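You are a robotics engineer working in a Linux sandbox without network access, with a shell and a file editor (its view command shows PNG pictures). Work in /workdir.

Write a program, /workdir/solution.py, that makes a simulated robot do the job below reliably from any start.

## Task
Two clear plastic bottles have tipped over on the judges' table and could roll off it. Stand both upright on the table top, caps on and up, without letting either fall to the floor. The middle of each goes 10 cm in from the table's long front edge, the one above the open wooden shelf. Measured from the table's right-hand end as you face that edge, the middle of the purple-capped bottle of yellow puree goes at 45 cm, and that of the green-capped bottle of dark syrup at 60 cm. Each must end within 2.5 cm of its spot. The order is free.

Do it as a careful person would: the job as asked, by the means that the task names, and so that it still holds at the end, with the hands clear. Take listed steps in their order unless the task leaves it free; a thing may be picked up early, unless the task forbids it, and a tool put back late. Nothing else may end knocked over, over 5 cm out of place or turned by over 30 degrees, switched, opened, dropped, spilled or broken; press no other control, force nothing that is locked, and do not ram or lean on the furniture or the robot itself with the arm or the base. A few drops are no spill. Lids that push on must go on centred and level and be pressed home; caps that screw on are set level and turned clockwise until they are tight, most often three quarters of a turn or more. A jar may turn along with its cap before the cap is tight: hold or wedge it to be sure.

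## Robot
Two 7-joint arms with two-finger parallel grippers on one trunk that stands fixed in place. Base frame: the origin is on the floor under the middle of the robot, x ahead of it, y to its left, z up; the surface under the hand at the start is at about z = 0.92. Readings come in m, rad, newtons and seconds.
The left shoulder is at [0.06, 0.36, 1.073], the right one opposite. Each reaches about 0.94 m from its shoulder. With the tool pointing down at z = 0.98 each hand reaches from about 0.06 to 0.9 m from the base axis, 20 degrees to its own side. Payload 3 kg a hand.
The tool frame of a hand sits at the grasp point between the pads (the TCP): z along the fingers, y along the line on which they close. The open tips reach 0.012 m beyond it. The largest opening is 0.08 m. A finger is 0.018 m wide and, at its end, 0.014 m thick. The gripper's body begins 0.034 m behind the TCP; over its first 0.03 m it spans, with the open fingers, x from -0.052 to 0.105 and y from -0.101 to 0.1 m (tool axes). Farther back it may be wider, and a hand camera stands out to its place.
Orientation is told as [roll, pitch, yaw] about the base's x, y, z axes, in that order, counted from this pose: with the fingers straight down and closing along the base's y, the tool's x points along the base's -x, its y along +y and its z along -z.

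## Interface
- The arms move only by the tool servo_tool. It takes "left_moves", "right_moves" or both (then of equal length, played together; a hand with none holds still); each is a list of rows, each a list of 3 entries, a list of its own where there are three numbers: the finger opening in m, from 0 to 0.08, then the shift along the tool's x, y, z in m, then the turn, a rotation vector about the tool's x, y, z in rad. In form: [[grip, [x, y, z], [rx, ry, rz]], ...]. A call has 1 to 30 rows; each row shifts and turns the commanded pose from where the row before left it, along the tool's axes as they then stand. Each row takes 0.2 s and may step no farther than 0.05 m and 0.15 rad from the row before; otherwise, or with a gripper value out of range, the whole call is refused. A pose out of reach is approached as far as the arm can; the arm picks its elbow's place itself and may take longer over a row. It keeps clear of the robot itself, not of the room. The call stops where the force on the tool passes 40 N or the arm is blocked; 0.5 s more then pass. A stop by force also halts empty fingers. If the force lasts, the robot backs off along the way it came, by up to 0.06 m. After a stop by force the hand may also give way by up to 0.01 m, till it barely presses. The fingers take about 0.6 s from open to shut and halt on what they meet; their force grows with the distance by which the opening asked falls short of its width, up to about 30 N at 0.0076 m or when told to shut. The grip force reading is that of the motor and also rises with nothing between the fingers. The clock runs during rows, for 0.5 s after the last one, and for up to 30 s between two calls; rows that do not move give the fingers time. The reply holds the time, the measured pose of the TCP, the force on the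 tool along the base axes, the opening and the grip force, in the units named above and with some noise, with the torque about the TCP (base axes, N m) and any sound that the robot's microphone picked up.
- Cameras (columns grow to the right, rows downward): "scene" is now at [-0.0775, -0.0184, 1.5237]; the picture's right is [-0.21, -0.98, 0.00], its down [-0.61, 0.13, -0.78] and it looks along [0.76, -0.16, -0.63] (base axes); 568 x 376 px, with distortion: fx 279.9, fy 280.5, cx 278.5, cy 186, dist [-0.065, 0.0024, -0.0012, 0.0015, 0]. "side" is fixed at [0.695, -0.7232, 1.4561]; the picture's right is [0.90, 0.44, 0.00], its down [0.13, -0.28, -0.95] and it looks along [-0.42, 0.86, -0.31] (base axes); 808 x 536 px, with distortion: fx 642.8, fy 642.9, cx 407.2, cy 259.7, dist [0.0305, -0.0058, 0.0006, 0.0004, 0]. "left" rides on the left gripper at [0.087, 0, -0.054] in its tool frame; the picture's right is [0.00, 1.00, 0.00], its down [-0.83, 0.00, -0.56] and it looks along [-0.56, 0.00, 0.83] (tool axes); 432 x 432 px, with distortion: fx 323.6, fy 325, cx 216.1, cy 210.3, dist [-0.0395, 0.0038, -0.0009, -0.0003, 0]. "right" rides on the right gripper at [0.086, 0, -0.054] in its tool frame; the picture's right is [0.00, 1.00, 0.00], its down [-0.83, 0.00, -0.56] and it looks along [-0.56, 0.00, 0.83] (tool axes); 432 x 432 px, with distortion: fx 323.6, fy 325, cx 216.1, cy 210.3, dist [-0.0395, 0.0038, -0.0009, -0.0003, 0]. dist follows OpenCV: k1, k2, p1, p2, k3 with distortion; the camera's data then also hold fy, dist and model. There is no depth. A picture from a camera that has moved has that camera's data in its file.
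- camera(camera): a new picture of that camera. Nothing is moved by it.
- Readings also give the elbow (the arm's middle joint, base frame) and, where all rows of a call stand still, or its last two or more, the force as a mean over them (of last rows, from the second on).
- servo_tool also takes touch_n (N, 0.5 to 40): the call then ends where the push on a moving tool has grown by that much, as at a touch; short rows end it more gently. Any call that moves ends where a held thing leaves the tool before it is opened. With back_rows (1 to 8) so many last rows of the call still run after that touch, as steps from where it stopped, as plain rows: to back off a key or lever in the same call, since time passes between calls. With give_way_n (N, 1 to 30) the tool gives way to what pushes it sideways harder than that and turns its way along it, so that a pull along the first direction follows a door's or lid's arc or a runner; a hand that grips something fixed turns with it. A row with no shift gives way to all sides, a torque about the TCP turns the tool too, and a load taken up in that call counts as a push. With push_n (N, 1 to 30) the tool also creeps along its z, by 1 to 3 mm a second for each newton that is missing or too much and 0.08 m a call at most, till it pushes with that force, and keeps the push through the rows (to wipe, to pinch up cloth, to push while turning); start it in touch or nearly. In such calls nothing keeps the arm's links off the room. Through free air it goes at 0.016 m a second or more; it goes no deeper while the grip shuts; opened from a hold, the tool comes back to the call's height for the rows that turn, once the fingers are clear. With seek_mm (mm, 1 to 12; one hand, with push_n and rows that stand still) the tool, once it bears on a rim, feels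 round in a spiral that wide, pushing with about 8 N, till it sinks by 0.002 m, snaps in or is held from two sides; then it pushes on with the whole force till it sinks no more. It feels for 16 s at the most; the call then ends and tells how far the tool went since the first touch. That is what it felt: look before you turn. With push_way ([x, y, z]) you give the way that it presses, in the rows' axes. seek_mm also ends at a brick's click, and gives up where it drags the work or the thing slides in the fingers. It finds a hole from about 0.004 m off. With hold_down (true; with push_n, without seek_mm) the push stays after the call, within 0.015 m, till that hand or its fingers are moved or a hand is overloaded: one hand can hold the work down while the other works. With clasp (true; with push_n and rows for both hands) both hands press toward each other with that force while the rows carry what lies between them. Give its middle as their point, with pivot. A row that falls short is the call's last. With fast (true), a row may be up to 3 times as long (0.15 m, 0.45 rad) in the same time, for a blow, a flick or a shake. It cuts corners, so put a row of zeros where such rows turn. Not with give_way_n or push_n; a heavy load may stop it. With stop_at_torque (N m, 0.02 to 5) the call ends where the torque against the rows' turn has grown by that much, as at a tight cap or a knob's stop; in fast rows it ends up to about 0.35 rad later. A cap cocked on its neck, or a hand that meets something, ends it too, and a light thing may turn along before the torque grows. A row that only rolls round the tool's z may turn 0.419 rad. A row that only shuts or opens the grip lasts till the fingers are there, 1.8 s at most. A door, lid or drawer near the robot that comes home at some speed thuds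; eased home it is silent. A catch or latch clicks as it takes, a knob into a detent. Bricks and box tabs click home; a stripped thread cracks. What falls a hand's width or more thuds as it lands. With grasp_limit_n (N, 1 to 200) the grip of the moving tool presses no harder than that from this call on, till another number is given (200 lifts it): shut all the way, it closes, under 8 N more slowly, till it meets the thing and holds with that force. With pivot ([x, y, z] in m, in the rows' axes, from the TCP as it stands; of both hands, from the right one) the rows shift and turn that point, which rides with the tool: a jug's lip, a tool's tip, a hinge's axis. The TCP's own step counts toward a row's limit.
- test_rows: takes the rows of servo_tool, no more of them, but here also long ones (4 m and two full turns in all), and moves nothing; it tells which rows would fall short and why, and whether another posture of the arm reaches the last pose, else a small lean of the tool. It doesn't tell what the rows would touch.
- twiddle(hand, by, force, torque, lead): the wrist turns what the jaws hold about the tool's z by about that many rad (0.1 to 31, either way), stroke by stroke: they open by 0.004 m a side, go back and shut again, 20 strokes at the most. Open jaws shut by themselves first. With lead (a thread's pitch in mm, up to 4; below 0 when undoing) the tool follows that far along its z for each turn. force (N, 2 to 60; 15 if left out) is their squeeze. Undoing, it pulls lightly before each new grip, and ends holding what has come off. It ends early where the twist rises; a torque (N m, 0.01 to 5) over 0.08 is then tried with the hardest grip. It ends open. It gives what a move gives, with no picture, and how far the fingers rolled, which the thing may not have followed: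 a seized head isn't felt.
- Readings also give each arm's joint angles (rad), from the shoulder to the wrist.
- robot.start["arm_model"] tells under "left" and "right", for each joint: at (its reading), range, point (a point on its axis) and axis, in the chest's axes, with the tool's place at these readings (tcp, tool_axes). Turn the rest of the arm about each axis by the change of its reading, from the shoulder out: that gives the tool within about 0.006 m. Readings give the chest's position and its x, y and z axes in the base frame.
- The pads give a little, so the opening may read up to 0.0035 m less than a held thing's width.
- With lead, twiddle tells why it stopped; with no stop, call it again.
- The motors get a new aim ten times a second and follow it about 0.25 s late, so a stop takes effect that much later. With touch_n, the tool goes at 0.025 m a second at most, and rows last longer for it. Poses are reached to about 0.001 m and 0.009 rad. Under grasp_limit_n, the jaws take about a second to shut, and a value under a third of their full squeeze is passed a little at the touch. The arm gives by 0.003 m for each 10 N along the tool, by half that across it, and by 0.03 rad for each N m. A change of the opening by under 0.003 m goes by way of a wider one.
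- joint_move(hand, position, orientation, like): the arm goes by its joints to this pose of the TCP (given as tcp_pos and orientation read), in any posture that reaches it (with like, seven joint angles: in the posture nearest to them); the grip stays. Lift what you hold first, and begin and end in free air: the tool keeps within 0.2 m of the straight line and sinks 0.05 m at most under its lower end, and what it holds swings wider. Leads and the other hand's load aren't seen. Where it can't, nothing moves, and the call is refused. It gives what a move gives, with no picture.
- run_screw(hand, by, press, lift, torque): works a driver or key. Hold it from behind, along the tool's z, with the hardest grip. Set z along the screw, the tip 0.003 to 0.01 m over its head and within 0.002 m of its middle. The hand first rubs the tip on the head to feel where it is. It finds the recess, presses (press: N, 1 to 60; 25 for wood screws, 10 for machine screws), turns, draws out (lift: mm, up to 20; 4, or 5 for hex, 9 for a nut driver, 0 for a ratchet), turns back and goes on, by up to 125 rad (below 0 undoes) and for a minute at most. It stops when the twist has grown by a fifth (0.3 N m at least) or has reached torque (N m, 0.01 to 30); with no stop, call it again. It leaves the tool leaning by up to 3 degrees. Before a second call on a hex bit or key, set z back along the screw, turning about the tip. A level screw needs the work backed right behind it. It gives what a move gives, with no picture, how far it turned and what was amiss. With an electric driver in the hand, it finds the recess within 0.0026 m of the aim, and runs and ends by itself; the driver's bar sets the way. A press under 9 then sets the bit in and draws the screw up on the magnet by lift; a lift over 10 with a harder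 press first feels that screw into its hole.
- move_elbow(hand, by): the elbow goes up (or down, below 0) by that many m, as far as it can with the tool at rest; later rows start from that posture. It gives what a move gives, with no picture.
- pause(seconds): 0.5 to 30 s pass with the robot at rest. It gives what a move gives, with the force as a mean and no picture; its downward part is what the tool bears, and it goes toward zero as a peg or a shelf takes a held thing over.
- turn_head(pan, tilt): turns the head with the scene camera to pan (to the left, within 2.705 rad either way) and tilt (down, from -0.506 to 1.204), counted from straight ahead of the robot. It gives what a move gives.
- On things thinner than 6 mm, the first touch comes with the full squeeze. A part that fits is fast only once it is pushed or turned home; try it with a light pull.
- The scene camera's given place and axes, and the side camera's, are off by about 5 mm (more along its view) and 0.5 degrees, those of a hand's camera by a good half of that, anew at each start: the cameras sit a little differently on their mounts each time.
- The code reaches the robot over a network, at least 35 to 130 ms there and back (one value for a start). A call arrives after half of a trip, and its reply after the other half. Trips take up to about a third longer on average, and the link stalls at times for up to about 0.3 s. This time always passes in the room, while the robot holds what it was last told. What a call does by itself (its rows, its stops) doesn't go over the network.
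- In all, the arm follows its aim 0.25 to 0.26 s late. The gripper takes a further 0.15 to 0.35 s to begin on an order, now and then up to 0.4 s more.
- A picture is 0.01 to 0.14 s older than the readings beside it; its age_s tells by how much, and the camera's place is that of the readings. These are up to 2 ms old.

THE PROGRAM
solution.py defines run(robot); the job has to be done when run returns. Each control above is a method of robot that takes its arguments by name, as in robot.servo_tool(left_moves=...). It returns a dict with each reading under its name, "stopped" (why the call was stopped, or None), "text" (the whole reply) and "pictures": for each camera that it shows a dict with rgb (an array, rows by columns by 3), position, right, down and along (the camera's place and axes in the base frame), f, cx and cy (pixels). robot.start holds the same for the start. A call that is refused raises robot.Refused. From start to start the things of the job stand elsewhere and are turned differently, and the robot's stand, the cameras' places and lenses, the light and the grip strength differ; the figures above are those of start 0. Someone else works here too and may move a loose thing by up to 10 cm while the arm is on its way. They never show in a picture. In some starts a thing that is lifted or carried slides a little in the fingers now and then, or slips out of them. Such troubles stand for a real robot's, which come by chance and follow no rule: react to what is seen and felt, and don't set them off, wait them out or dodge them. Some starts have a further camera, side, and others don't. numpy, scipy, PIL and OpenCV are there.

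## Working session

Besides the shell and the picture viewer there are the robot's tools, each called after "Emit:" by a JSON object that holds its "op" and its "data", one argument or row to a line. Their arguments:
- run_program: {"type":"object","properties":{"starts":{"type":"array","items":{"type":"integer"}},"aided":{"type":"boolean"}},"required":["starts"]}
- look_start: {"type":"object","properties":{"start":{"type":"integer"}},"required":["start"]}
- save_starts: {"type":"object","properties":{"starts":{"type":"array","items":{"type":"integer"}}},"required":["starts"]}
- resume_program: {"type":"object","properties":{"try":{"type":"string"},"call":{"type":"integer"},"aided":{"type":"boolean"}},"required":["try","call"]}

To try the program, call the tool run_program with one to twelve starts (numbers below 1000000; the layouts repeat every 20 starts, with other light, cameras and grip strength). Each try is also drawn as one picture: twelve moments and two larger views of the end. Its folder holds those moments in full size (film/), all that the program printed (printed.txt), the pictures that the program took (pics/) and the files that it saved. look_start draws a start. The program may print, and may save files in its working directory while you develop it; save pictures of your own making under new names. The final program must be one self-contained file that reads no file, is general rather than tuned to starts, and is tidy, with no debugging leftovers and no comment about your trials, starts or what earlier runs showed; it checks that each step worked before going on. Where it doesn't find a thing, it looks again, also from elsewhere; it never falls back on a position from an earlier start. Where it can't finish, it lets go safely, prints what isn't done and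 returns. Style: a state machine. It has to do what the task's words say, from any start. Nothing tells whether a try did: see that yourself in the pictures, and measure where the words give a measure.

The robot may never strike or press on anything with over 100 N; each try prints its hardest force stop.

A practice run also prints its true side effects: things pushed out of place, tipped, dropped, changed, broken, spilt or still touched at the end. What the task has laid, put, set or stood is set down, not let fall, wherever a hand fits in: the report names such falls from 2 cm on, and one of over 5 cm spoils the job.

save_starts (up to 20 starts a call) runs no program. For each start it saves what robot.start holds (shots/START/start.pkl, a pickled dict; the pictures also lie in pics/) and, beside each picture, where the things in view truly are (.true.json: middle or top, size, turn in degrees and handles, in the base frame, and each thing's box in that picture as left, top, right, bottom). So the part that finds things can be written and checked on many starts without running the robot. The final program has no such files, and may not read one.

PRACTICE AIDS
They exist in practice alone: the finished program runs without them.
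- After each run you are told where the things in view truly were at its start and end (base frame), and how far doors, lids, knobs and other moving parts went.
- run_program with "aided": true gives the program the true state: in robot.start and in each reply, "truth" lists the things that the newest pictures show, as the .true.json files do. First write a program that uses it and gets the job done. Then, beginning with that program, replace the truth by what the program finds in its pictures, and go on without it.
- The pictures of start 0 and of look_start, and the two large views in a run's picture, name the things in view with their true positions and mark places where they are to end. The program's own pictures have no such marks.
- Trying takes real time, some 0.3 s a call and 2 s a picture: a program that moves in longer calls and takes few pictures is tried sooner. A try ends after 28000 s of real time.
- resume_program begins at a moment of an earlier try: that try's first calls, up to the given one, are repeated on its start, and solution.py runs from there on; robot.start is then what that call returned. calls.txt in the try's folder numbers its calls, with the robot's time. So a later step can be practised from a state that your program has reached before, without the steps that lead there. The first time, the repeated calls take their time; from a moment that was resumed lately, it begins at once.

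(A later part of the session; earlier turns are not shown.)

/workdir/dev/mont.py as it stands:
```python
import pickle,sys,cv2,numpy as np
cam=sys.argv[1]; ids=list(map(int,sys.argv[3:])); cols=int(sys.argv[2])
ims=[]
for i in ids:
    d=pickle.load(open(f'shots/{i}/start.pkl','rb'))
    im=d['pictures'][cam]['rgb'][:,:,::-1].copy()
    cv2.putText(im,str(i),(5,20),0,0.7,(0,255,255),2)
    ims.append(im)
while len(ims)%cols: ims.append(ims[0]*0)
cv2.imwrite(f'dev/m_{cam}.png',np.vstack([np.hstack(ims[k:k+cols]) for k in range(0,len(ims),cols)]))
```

View /workdir/dev/m_scene.png

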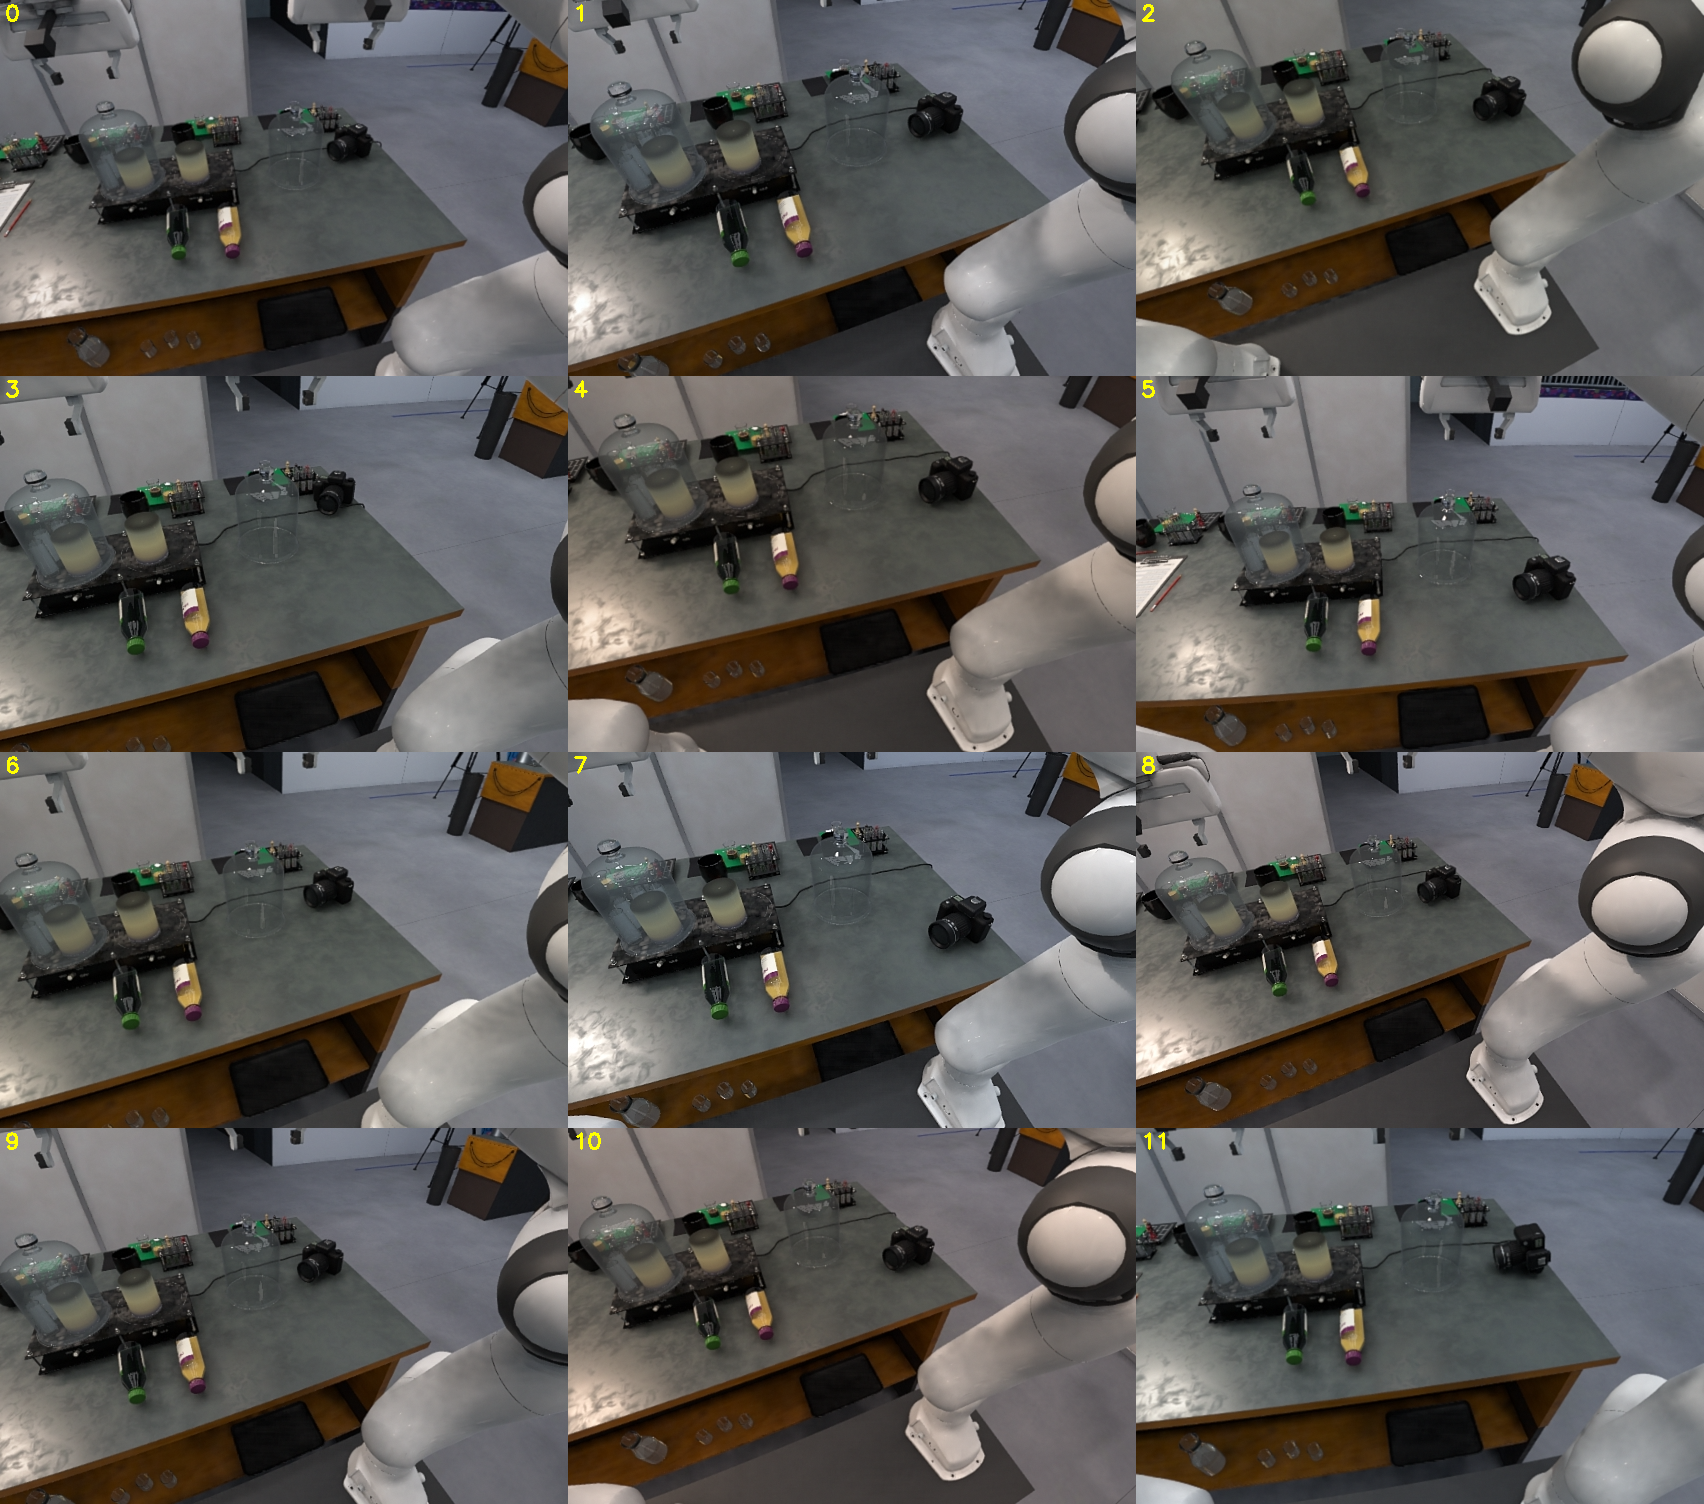

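View /workdir/dev/m_left.png

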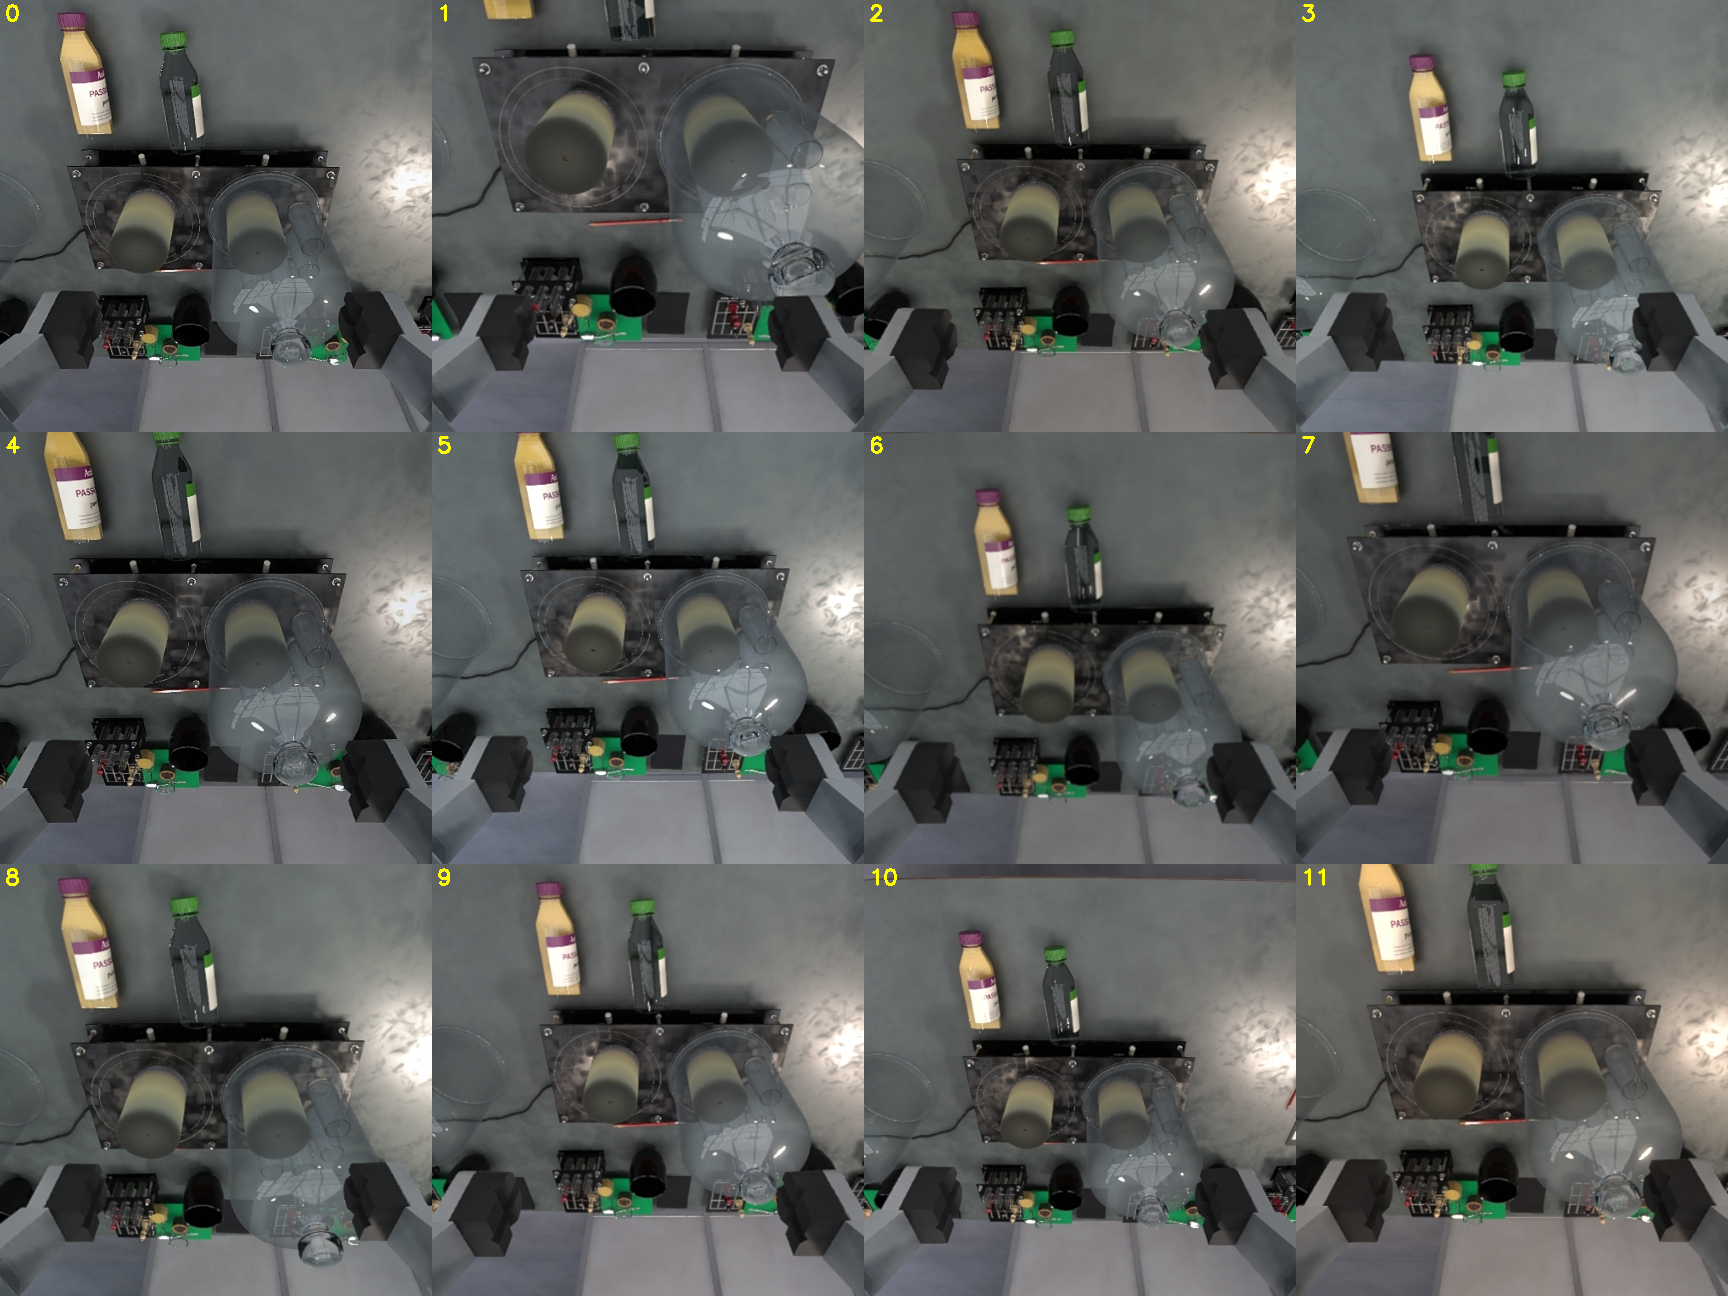

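View /workdir/dev/m_right.png

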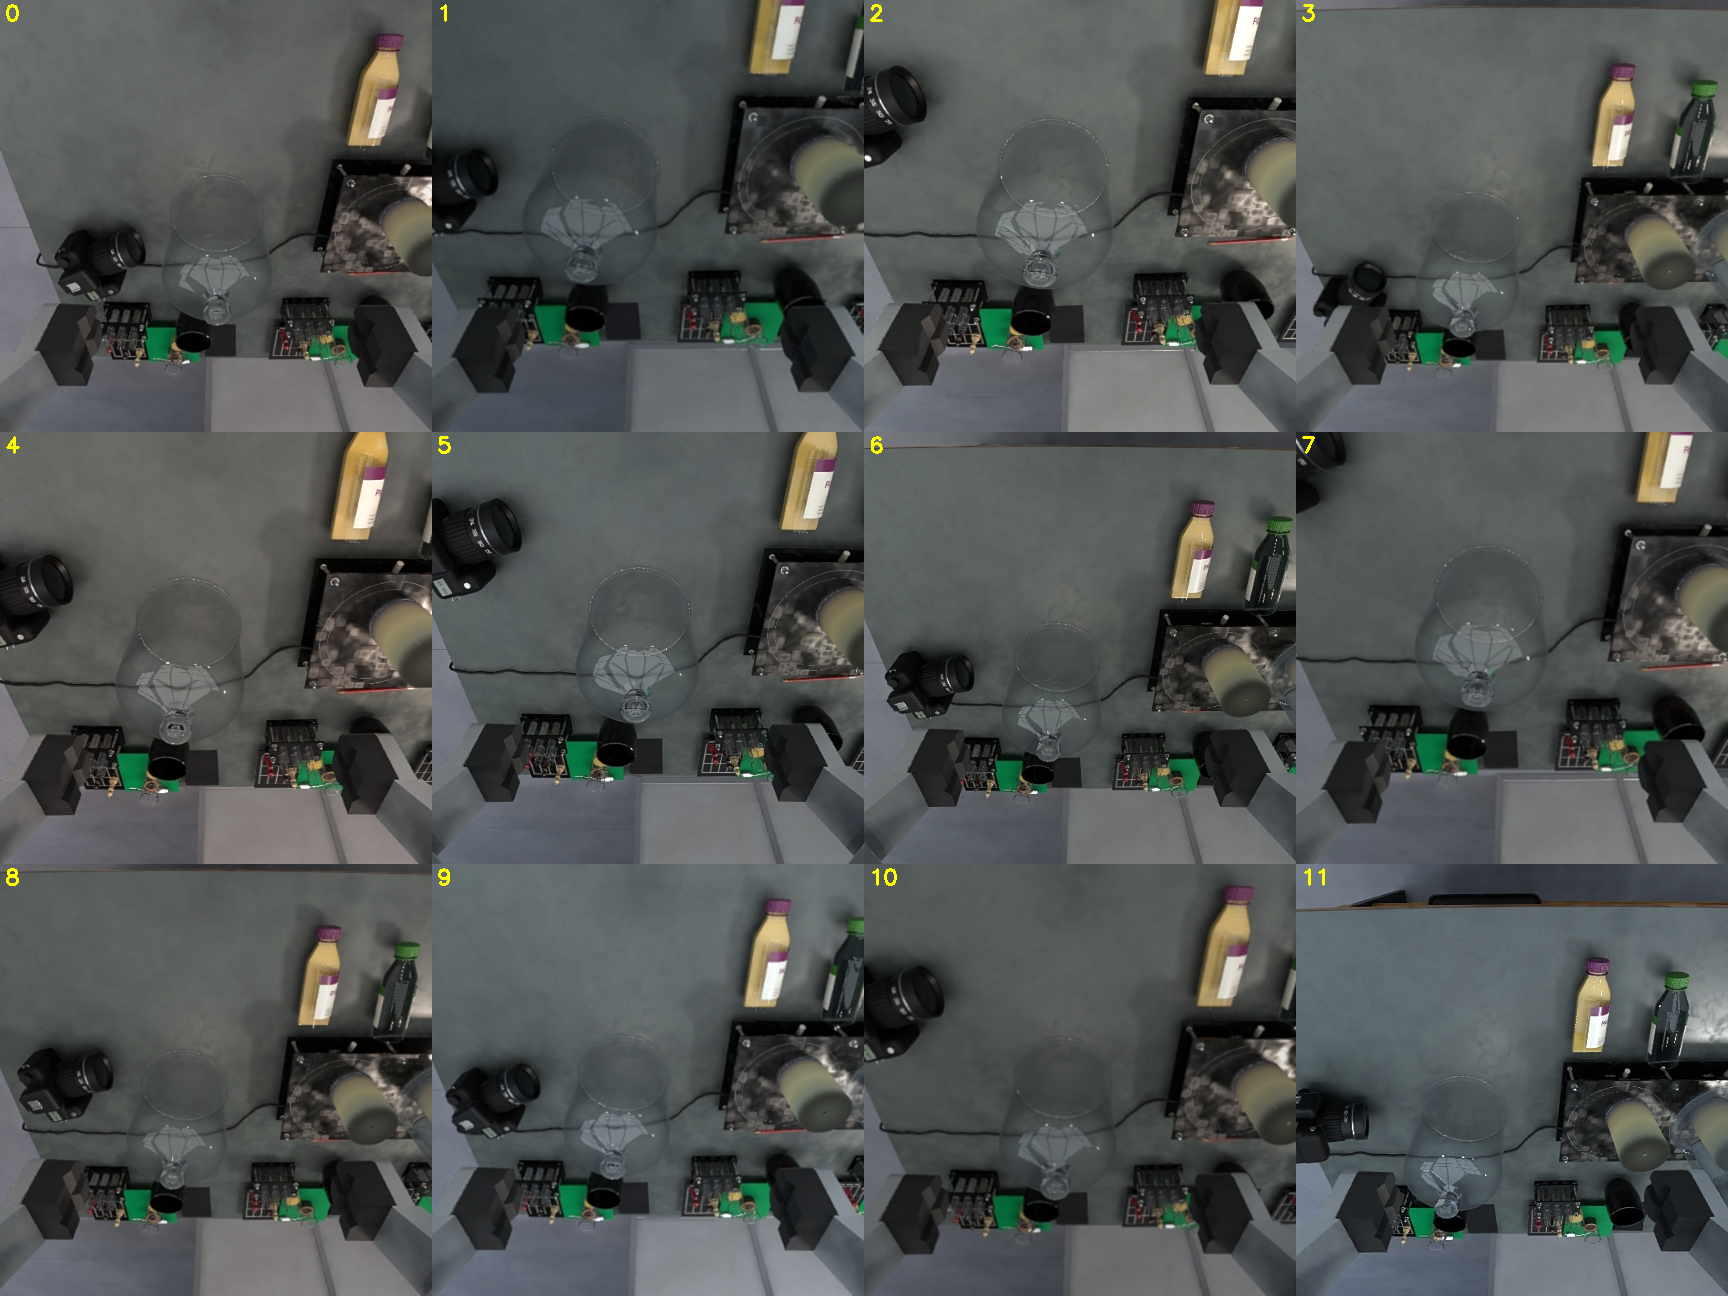

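```bash
cd /workdir; python3 dev/mont.py scene 3 12 13 14 15 16 17 18 19; python3 dev/mont.py side 2 0 1 2 5 7 11; python3 - <<'E'
import pickle,cv2,numpy as np
d=pickle.load(open('shots/0/start.pkl','rb'))
a=d['pictures']['side']['rgb'][330:520,400:650,::-1]
b=d['pictures']['left']['rgb'][0:190,30:280,::-1]
cv2.imwrite('dev/z.png',cv2.resize(np.hstack([a,b]),None,fx=3.5,fy=3.5,interpolation=cv2.INTER_CUBIC))
E
```

```text
(no output)
```

View /workdir/dev/m_scene.png

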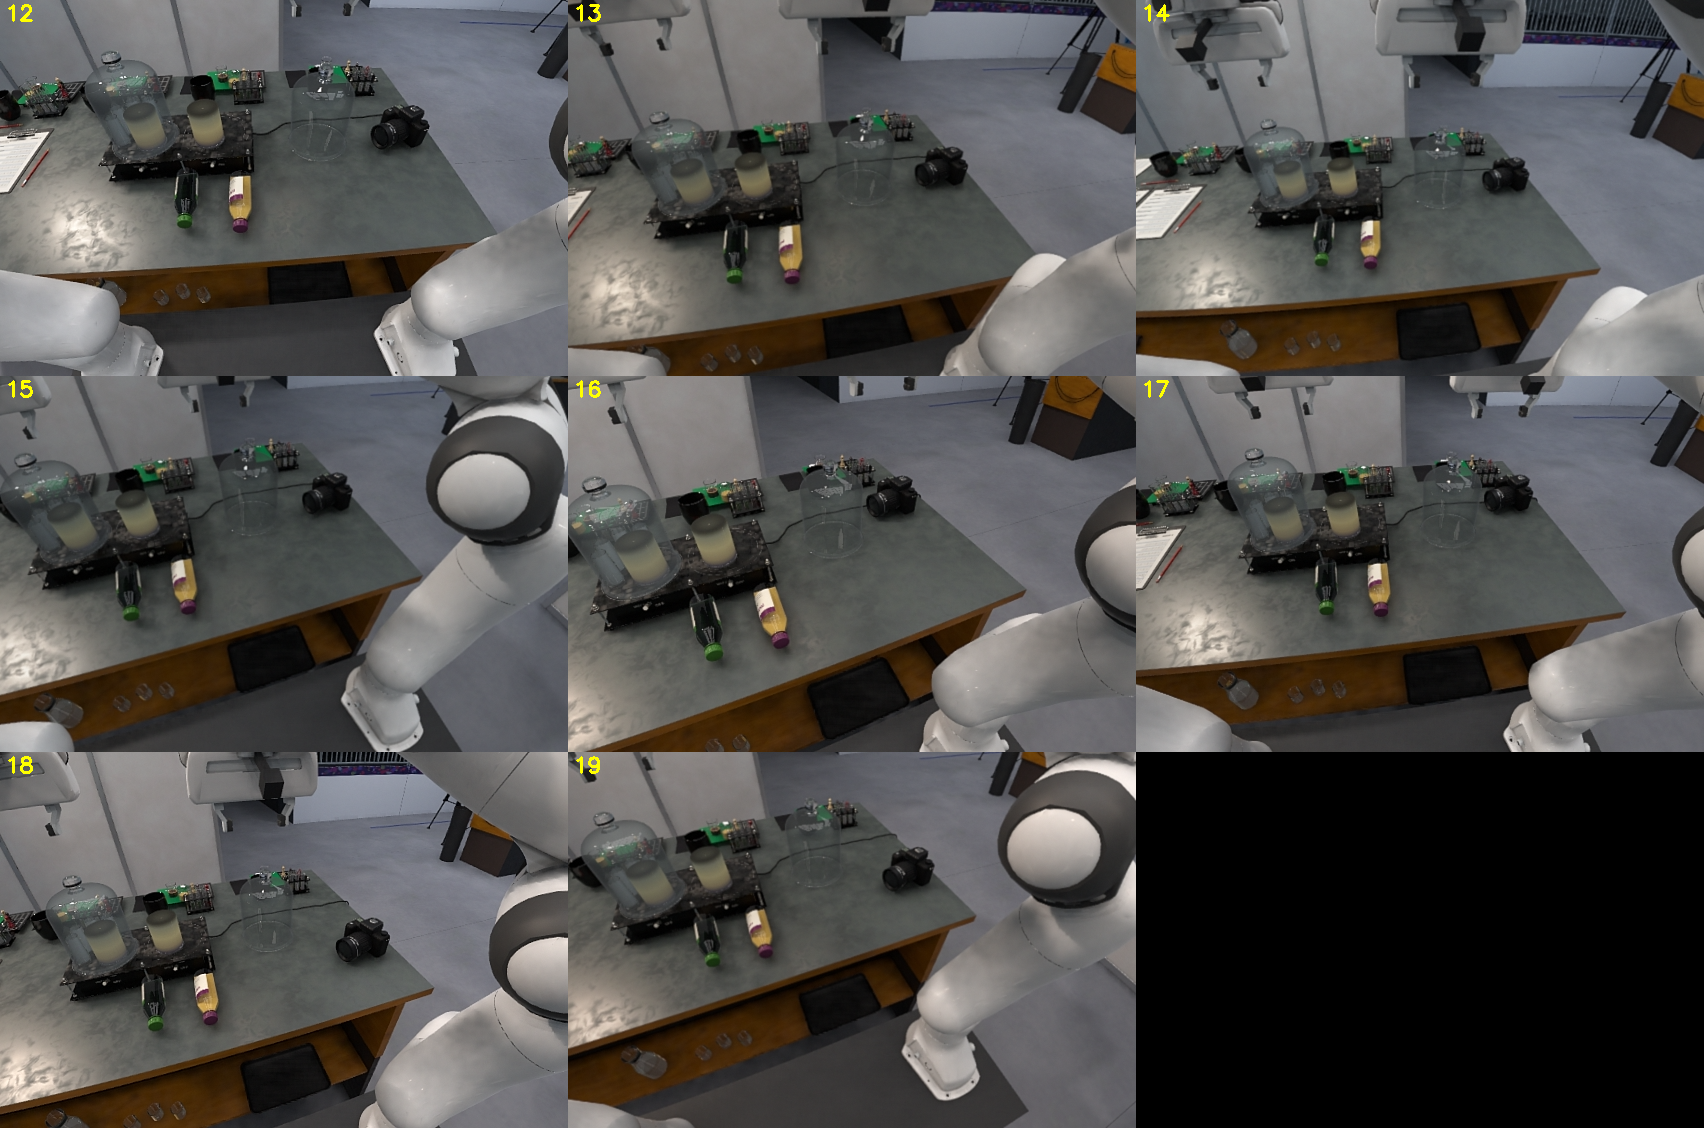

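View /workdir/dev/m_side.png

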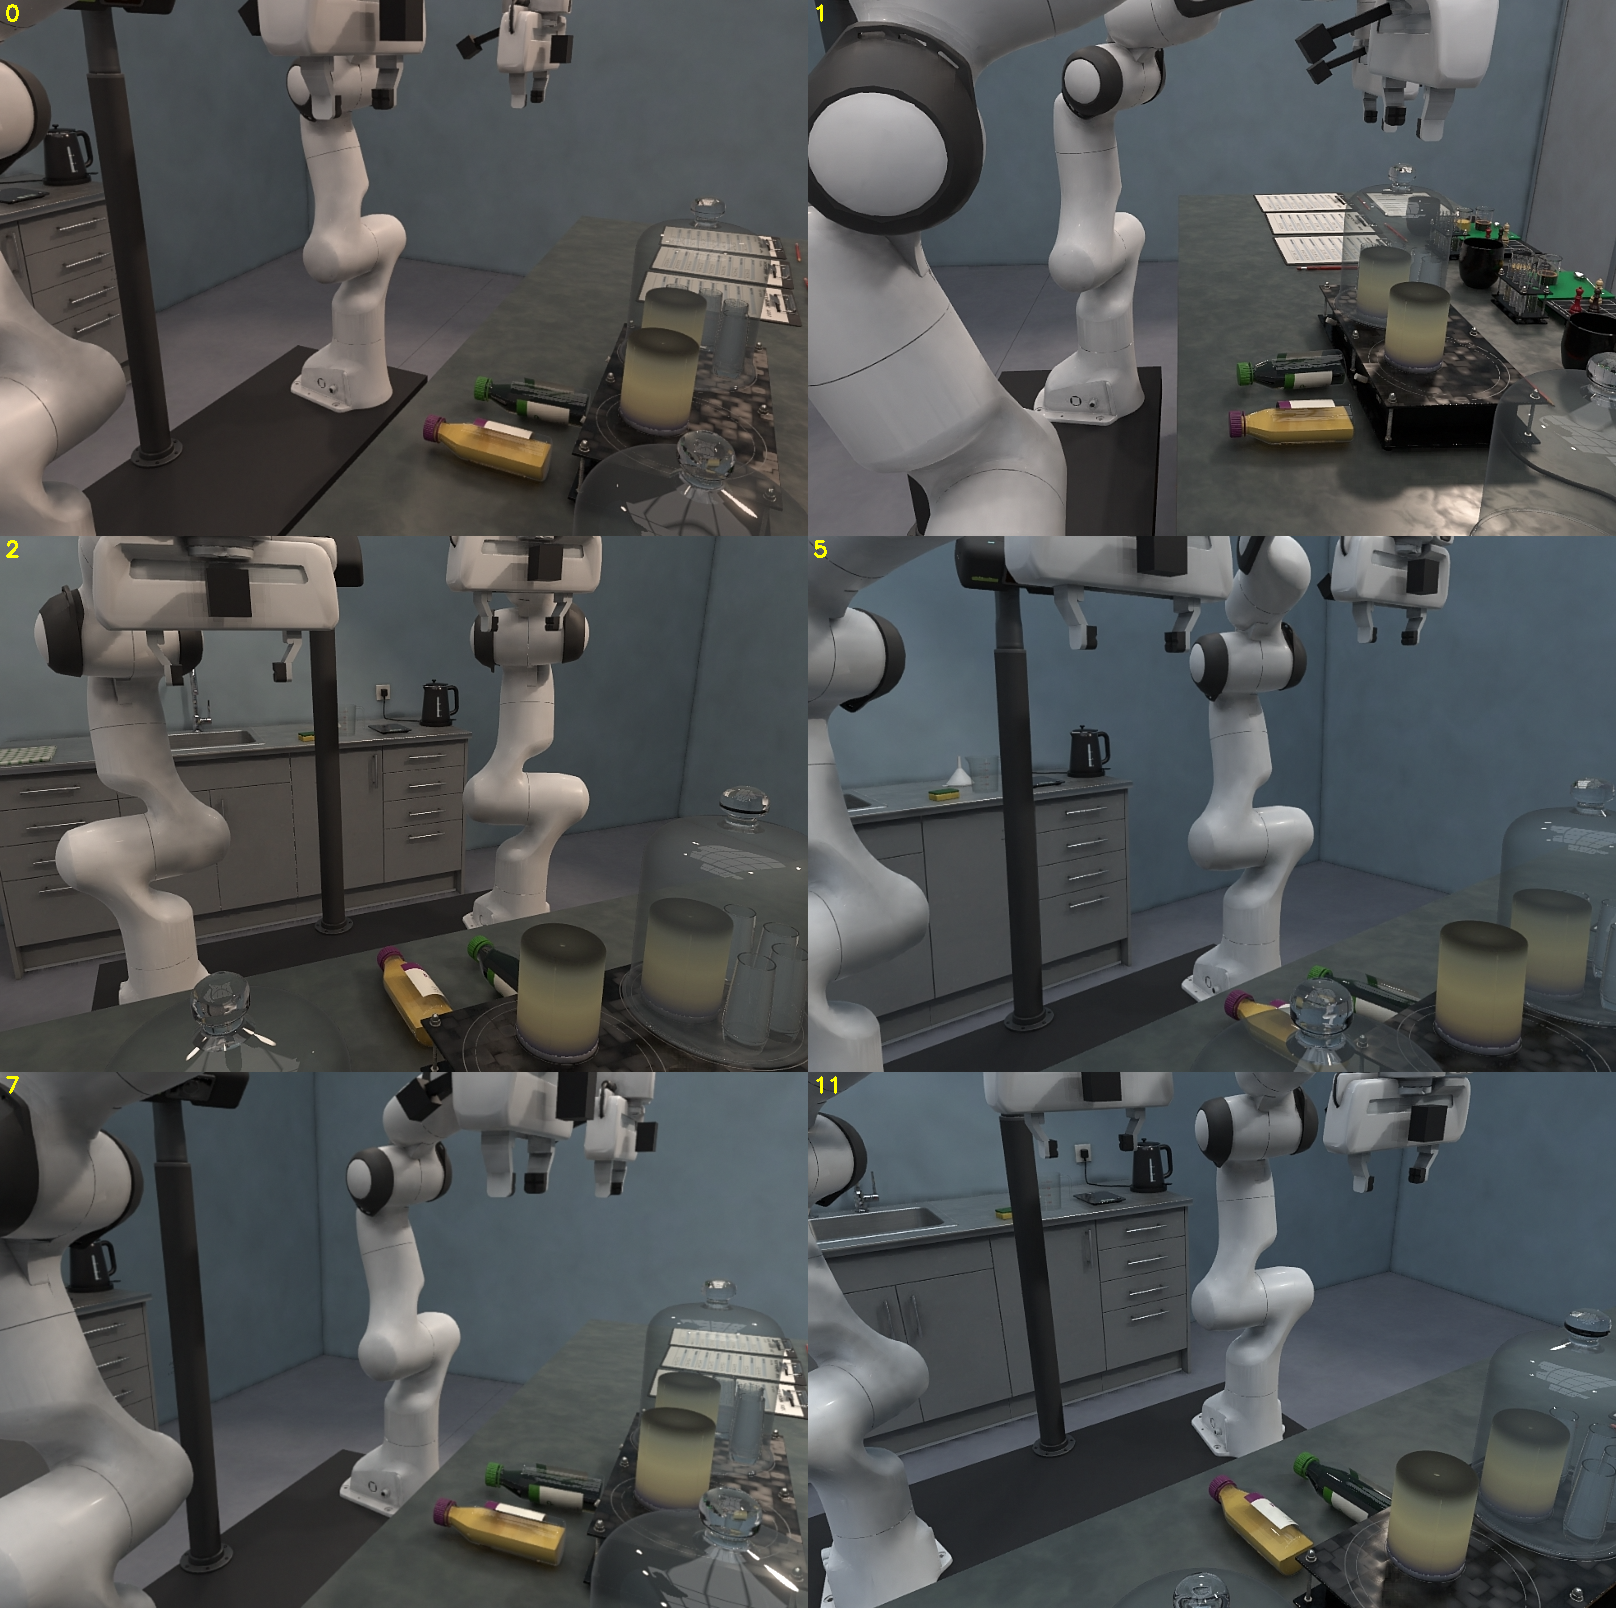

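View /workdir/dev/z.png

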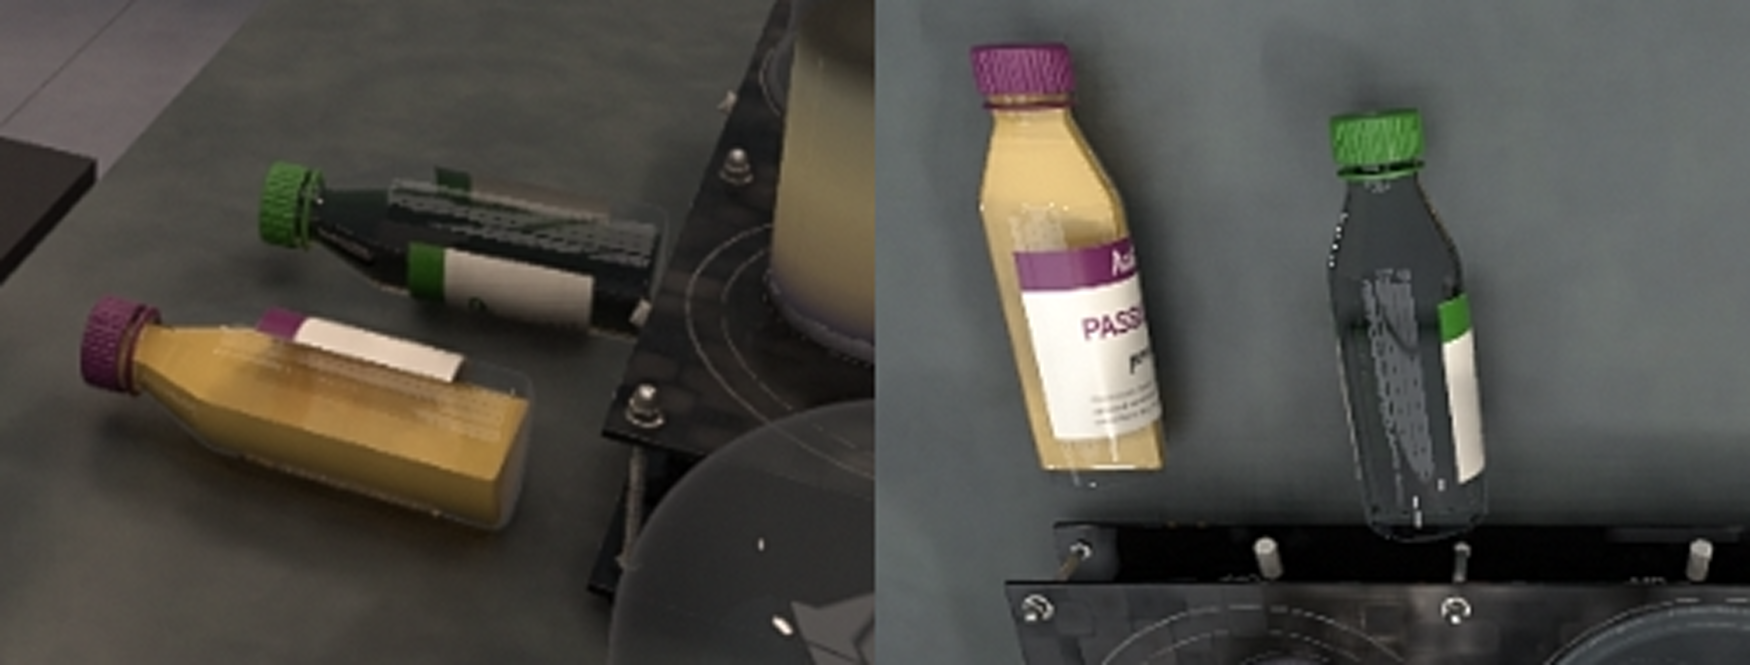

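```bash
cd /workdir; cat > dev/kin.py <<'E'
import pickle, numpy as np
from scipy.spatial.transform import Rotation as Rot
from scipy.optimize import least_squares
class Arm:
    def __init__(s, m, chest):
        s.at=np.array(m['at']); s.lo,s.hi=np.array(m['range']).T
        s.pt=np.array(m['point'])+chest; s.ax=np.array(m['axis']); s.ax/=np.linalg.norm(s.ax,axis=1)[:,None]
        s.tcp=np.array(m['tcp'])+chest; s.R0=Rot.from_matrix(np.array(m['tool_axes']).T).as_matrix()
    def fk(s,q):
        Rs=Rot.from_rotvec(s.ax*(q-s.at)[:,None]).as_matrix()
        R=np.eye(3); t=np.zeros(3); P=[];A=[]
        for i in range(7):
            P.append(R@s.pt[i]+t); A.append(R@s.ax[i])
            t=t+R@(s.pt[i]-Rs[i]@s.pt[i]); R=R@Rs[i]
        return R@s.tcp+t, R@s.R0, np.array(P), np.array(A)
    def ik(s,p,R,q0,w=0.02):
        def f(q):
            a,B,_,_=s.fk(q)
            return np.r_[(a-p)*10,Rot.from_matrix(B@R.T).as_rotvec()*2,w*(q-q0)]
        r=least_squares(f,np.clip(q0,s.lo+1e-3,s.hi-1e-3),bounds=(s.lo,s.hi))
        return r.x,np.linalg.norm(r.fun[:6])
def load(i,h='left'):
    d=pickle.load(open(f'/workdir/shots/{i}/start.pkl','rb'))
    return Arm(d['arm_model'][h],np.array(d['chest position']))
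def side(psi,down=0):
    z=np.array([np.cos(psi)*np.cos(down),np.sin(psi)*np.cos(down),-np.sin(down)])
    y=np.array([np.sin(psi),-np.cos(psi),0]); 
    return np.c_[np.cross(y,z),y,z]
E
cat > dev/t1.py <<'E'
from kin import *
np.set_printoptions(precision=2,suppress=True,linewidth=200)
A=load(0)
print(side(np.pi,np.pi/2))
rng=np.random.default_rng(0)
for g in [(0.31,-0.0),(0.41,-0.25),(0.31,-0.15),(0.41,0)]:
  for psi in [-90,-70,-50,-30,-10]:
    R=side(np.radians(psi)); p=np.array([*g,1.0]); best=[]
    for k in range(40):
        q,e=A.ik(p,R,rng.uniform(A.lo,A.hi),0.005)
        if e<0.01:
            _,_,P,X=A.fk(q)
            mar=np.minimum(q-A.lo,A.hi-q).min()
            best.append((min(mar,0.6)+0.3*(P[3][2]>1.15)+0.3*(P[4][2]>1.03),mar,q,P[3],P[4]))
    best.sort(key=lambda b:-b[0])
    print(g,psi,len(best))
    for b in best[:3]: print('    ',round(b[1],2),b[2],b[3],b[4])
E
cd dev; time python3 t1.py
```

```text
[[-1.  0. -0.]
 [ 0.  1.  0.]
 [ 0.  0. -1.]]
(0.31, -0.0) -90 24
     0.27 [-1.11  1.    1.65  2.77  1.95  0.5  -0.07] [0.25 0.56 1.25] [0.32 0.21 1.09]
     0.24 [-1.16  0.76  1.71  2.8   1.96  0.71  0.05] [0.22 0.52 1.31] [0.31 0.21 1.09]
     0.23 [ 1.96 -0.69 -1.41  2.81  1.97  0.77  0.08] [0.21 0.5  1.33] [0.3  0.21 1.09]
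(0.31, -0.0) -70 18
     0.22 [-1.1   1.26  1.51  2.81  2.65  0.56 -0.95] [0.27 0.59 1.17] [0.31 0.22 1.05]
     0.21 [-1.1   1.19  1.54  2.82  2.63  0.59 -0.87] [0.27 0.59 1.19] [0.3  0.22 1.06]
     0.16 [-1.15  0.83  1.71  2.88  2.57  0.78 -0.48] [0.23 0.53 1.3 ] [0.28 0.21 1.08]
(0.31, -0.0) -50 16
     0.07 [-0.11 -0.93  1.49  2.92 -2.79  0.9   0.76] [-0.18  0.25  1.27] [0.13 0.12 1.06]
     0.02 [ 0.01 -0.59  1.23  2.95 -2.84  1.01  0.41] [-0.09  0.28  1.35] [0.15 0.14 1.08]
     0.0 [ 0.08 -0.51  1.12  2.95 -2.86  1.04  0.33] [-0.07  0.3   1.37] [0.16 0.14 1.08]
(0.31, -0.0) -30 26
     0.14 [ 0.39 -0.31  0.89  2.9  -2.32  1.09 -0.14] [-0.01  0.32  1.39] [0.14 0.11 1.09]
     0.13 [ 0.59 -0.26  0.67  2.91 -2.34  1.15 -0.19] [0.02 0.33 1.4 ] [0.14 0.12 1.09]
     0.11 [ 1.2  -0.21  0.03  2.92 -2.39  1.25 -0.28] [0.06 0.35 1.4 ] [0.14 0.12 1.08]
(0.31, -0.0) -10 29
     0.28 [-0.07 -0.67  1.47  2.76 -1.66  0.83 -0.3 ] [-0.12  0.26  1.33] [0.11 0.06 1.08]
     0.28 [-0.06 -0.6   1.46  2.76 -1.69  0.89 -0.3 ] [-0.11  0.27  1.34] [0.11 0.06 1.08]
     0.28 [-0.06 -0.58  1.46  2.76 -1.69  0.91 -0.3 ] [-0.1   0.27  1.34] [0.11 0.06 1.08]
(0.41, -0.25) -90 17
     0.75 [-0.09  0.9   1.18  1.95  2.11  0.54  0.03] [0.33 0.31 1.25] [ 0.41 -0.04  1.09]
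     0.73 [-0.04  0.81  1.1   1.96  2.14  0.61  0.08] [0.32 0.3  1.26] [ 0.4  -0.04  1.09]
     0.71 [-0.02  0.78  1.06  1.97  2.15  0.64  0.11] [0.31 0.29 1.27] [ 0.4  -0.04  1.09]
(0.41, -0.25) -70 7
     0.08 [-0.12  0.93  1.21  2.02  2.78  0.68 -0.59] [0.34 0.31 1.24] [ 0.39 -0.04  1.07]
     0.07 [ 0.03  0.71  1.03  2.05  2.79  0.75 -0.35] [0.3  0.28 1.29] [ 0.37 -0.05  1.08]
     0.0 [0.89 0.38 0.12 2.09 2.86 0.91 0.13] [0.17 0.2  1.34] [ 0.33 -0.06  1.09]
(0.41, -0.25) -50 8
     0.04 [ 1.6   0.44 -0.53  2.08 -2.82  0.86  0.01] [0.1  0.16 1.33] [ 0.28 -0.09  1.09]
     0.01 [ 1.27  0.39 -0.18  2.09 -2.85  0.9  -0.12] [0.13 0.18 1.34] [ 0.28 -0.08  1.09]
     0.0 [-1.78 -0.4   2.86  2.08 -2.84  0.89 -0.08] [0.12 0.17 1.33] [ 0.28 -0.09  1.09]
(0.41, -0.25) -30 22
     0.74 [-0.99 -0.82  2.04  1.96 -2.12  0.6  -0.09] [-0.02  0.11  1.26] [ 0.23 -0.14  1.09]
     0.62 [ 1.77  0.52 -0.64  2.01 -2.24  0.87 -0.3 ] [0.07 0.14 1.31] [ 0.24 -0.12  1.08]
     0.59 [ 1.64  0.48 -0.49  2.02 -2.27  0.92 -0.34] [0.08 0.15 1.32] [ 0.25 -0.12  1.08]
(0.41, -0.25) -10 19
     1.04 [ 1.59  0.56 -0.36  1.89 -1.82  1.14 -0.62] [0.08 0.13 1.3 ] [ 0.22 -0.16  1.07]
     1.06 [ 1.65  0.57 -0.42  1.89 -1.8   1.11 -0.62] [0.08 0.12 1.3 ] [ 0.22 -0.16  1.07]
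     0.74 [ 2.12  0.85 -1.03  1.88 -1.49  0.76 -0.59] [-0.02  0.1   1.25] [ 0.21 -0.17  1.07]
(0.31, -0.15) -90 20
     0.55 [-0.46  0.73  1.41  2.44  2.31  0.7  -0.15] [0.3  0.39 1.3 ] [0.32 0.06 1.09]
     0.48 [-0.19  0.26  1.12  2.5   2.38  1.02  0.17] [0.19 0.31 1.37] [0.3  0.06 1.09]
     0.44 [0.42 0.13 0.52 2.52 2.42 1.13 0.28] [0.15 0.28 1.38] [0.29 0.06 1.08]
(0.31, -0.15) -70 12
     0.01 [-0.49  1.02  1.43  2.51  2.85  0.84 -0.84] [0.34 0.42 1.23] [0.3  0.07 1.06]
     0.0 [-0.46  0.82  1.43  2.52  2.86  0.89 -0.65] [0.31 0.39 1.28] [0.29 0.06 1.07]
     0.0 [-0.45  0.77  1.43  2.53  2.86  0.9  -0.61] [0.3  0.39 1.29] [0.29 0.06 1.07]
(0.31, -0.15) -50 15
     0.14 [ 2.72  0.91 -1.43  2.47 -2.68  0.73  0.6 ] [-0.14  0.18  1.26] [ 0.14 -0.02  1.07]
     0.14 [ 2.37  0.2  -1.15  2.54 -2.72  1.03 -0.04] [0.04 0.24 1.38] [0.18 0.01 1.09]
     0.13 [ 2.3   0.17 -1.07  2.55 -2.73  1.04 -0.06] [0.05 0.24 1.38] [0.18 0.01 1.09]
(0.31, -0.15) -30 19
     0.65 [-0.43 -0.89  1.71  2.39 -2.04  0.56  0.04] [-0.14  0.18  1.26] [ 0.13 -0.05  1.09]
     0.64 [-0.43 -0.84  1.72  2.4  -2.05  0.6   0.01] [-0.13  0.18  1.27] [ 0.13 -0.05  1.09]
     0.66 [-0.42 -0.95  1.69  2.38 -2.04  0.51  0.07] [-0.15  0.18  1.25] [ 0.13 -0.05  1.09]
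(0.31, -0.15) -10 29
     0.72 [-0.52 -0.74  1.86  2.32 -1.47  0.83 -0.5 ] [-0.1   0.18  1.29] [ 0.11 -0.07  1.08]
     0.68 [ 0.38  0.53  1.11  2.36 -2.09  1.79 -0.66] [0.21 0.22 1.33] [ 0.12 -0.06  1.07]
     0.7 [ 0.91  0.3   0.55  2.34 -1.91  1.54 -0.57] [0.12 0.21 1.35] [ 0.11 -0.07  1.07]
(0.41, 0) -90 21
     0.46 [-1.01  0.68  1.49  2.57  1.74  0.79  0.27] [0.24 0.49 1.32] [0.39 0.21 1.08]
     0.46 [ 2.15 -0.55 -1.67  2.58  1.78  0.9   0.29] [0.22 0.46 1.34] [0.38 0.21 1.08]
     0.45 [ 2.11 -1.28 -1.57  2.56  1.49  0.25  0.24] [0.29 0.58 1.16] [0.39 0.21 1.09]
(0.41, 0) -70 14
     0.39 [-1.05  0.73  1.57  2.65  2.35  0.74 -0.22] [0.24 0.5  1.31] [0.36 0.2  1.09]
     0.3 [ 0.76 -0.05 -0.16  2.74  2.46  1.2   0.27] [0.12 0.32 1.39] [0.32 0.19 1.08]
     0.3 [ 0.5  -0.05  0.1   2.74  2.47  1.21  0.28] [0.11 0.32 1.39] [0.32 0.19 1.08]
(0.41, 0) -50 12
     0.01 [ 2.12 -1.14 -1.66  2.72  2.85  0.87 -1.  ] [0.28 0.57 1.2 ] [0.33 0.21 1.05]
     0.0 [-1.01  0.93  1.53  2.74  2.86  0.93 -0.79] [0.26 0.53 1.26] [0.32 0.2  1.06]
     0.0 [ 2.13 -0.94 -1.61  2.73  2.86  0.92 -0.8 ] [0.27 0.53 1.26] [0.33 0.2  1.06]
(0.41, 0) -30 24
     0.27 [-0.48 -0.59  1.52  2.7  -2.59  0.88  0.28] [-0.05  0.21  1.34] [0.22 0.08 1.08]
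     0.2 [-0.1  -0.15  1.06  2.75 -2.66  1.1  -0.09] [0.06 0.29 1.39] [0.23 0.11 1.09]
     0.18 [ 0.44 -0.09  0.51  2.76 -2.68  1.14 -0.16] [0.08 0.31 1.39] [0.24 0.12 1.09]
(0.41, 0) -10 25
     0.46 [-0.51 -0.96  1.59  2.58 -1.96  0.51  0.04] [-0.13  0.16  1.25] [0.21 0.03 1.09]
     0.44 [-0.51 -0.82  1.59  2.6  -1.97  0.63 -0.02] [-0.1   0.17  1.29] [0.21 0.04 1.09]
     0.38 [-0.52 -0.23  1.62  2.65 -2.1   1.12 -0.28] [0.04 0.25 1.38] [0.21 0.06 1.08]
real	1m49.500s
user	1m48.144s
sys	0m0.266s
```

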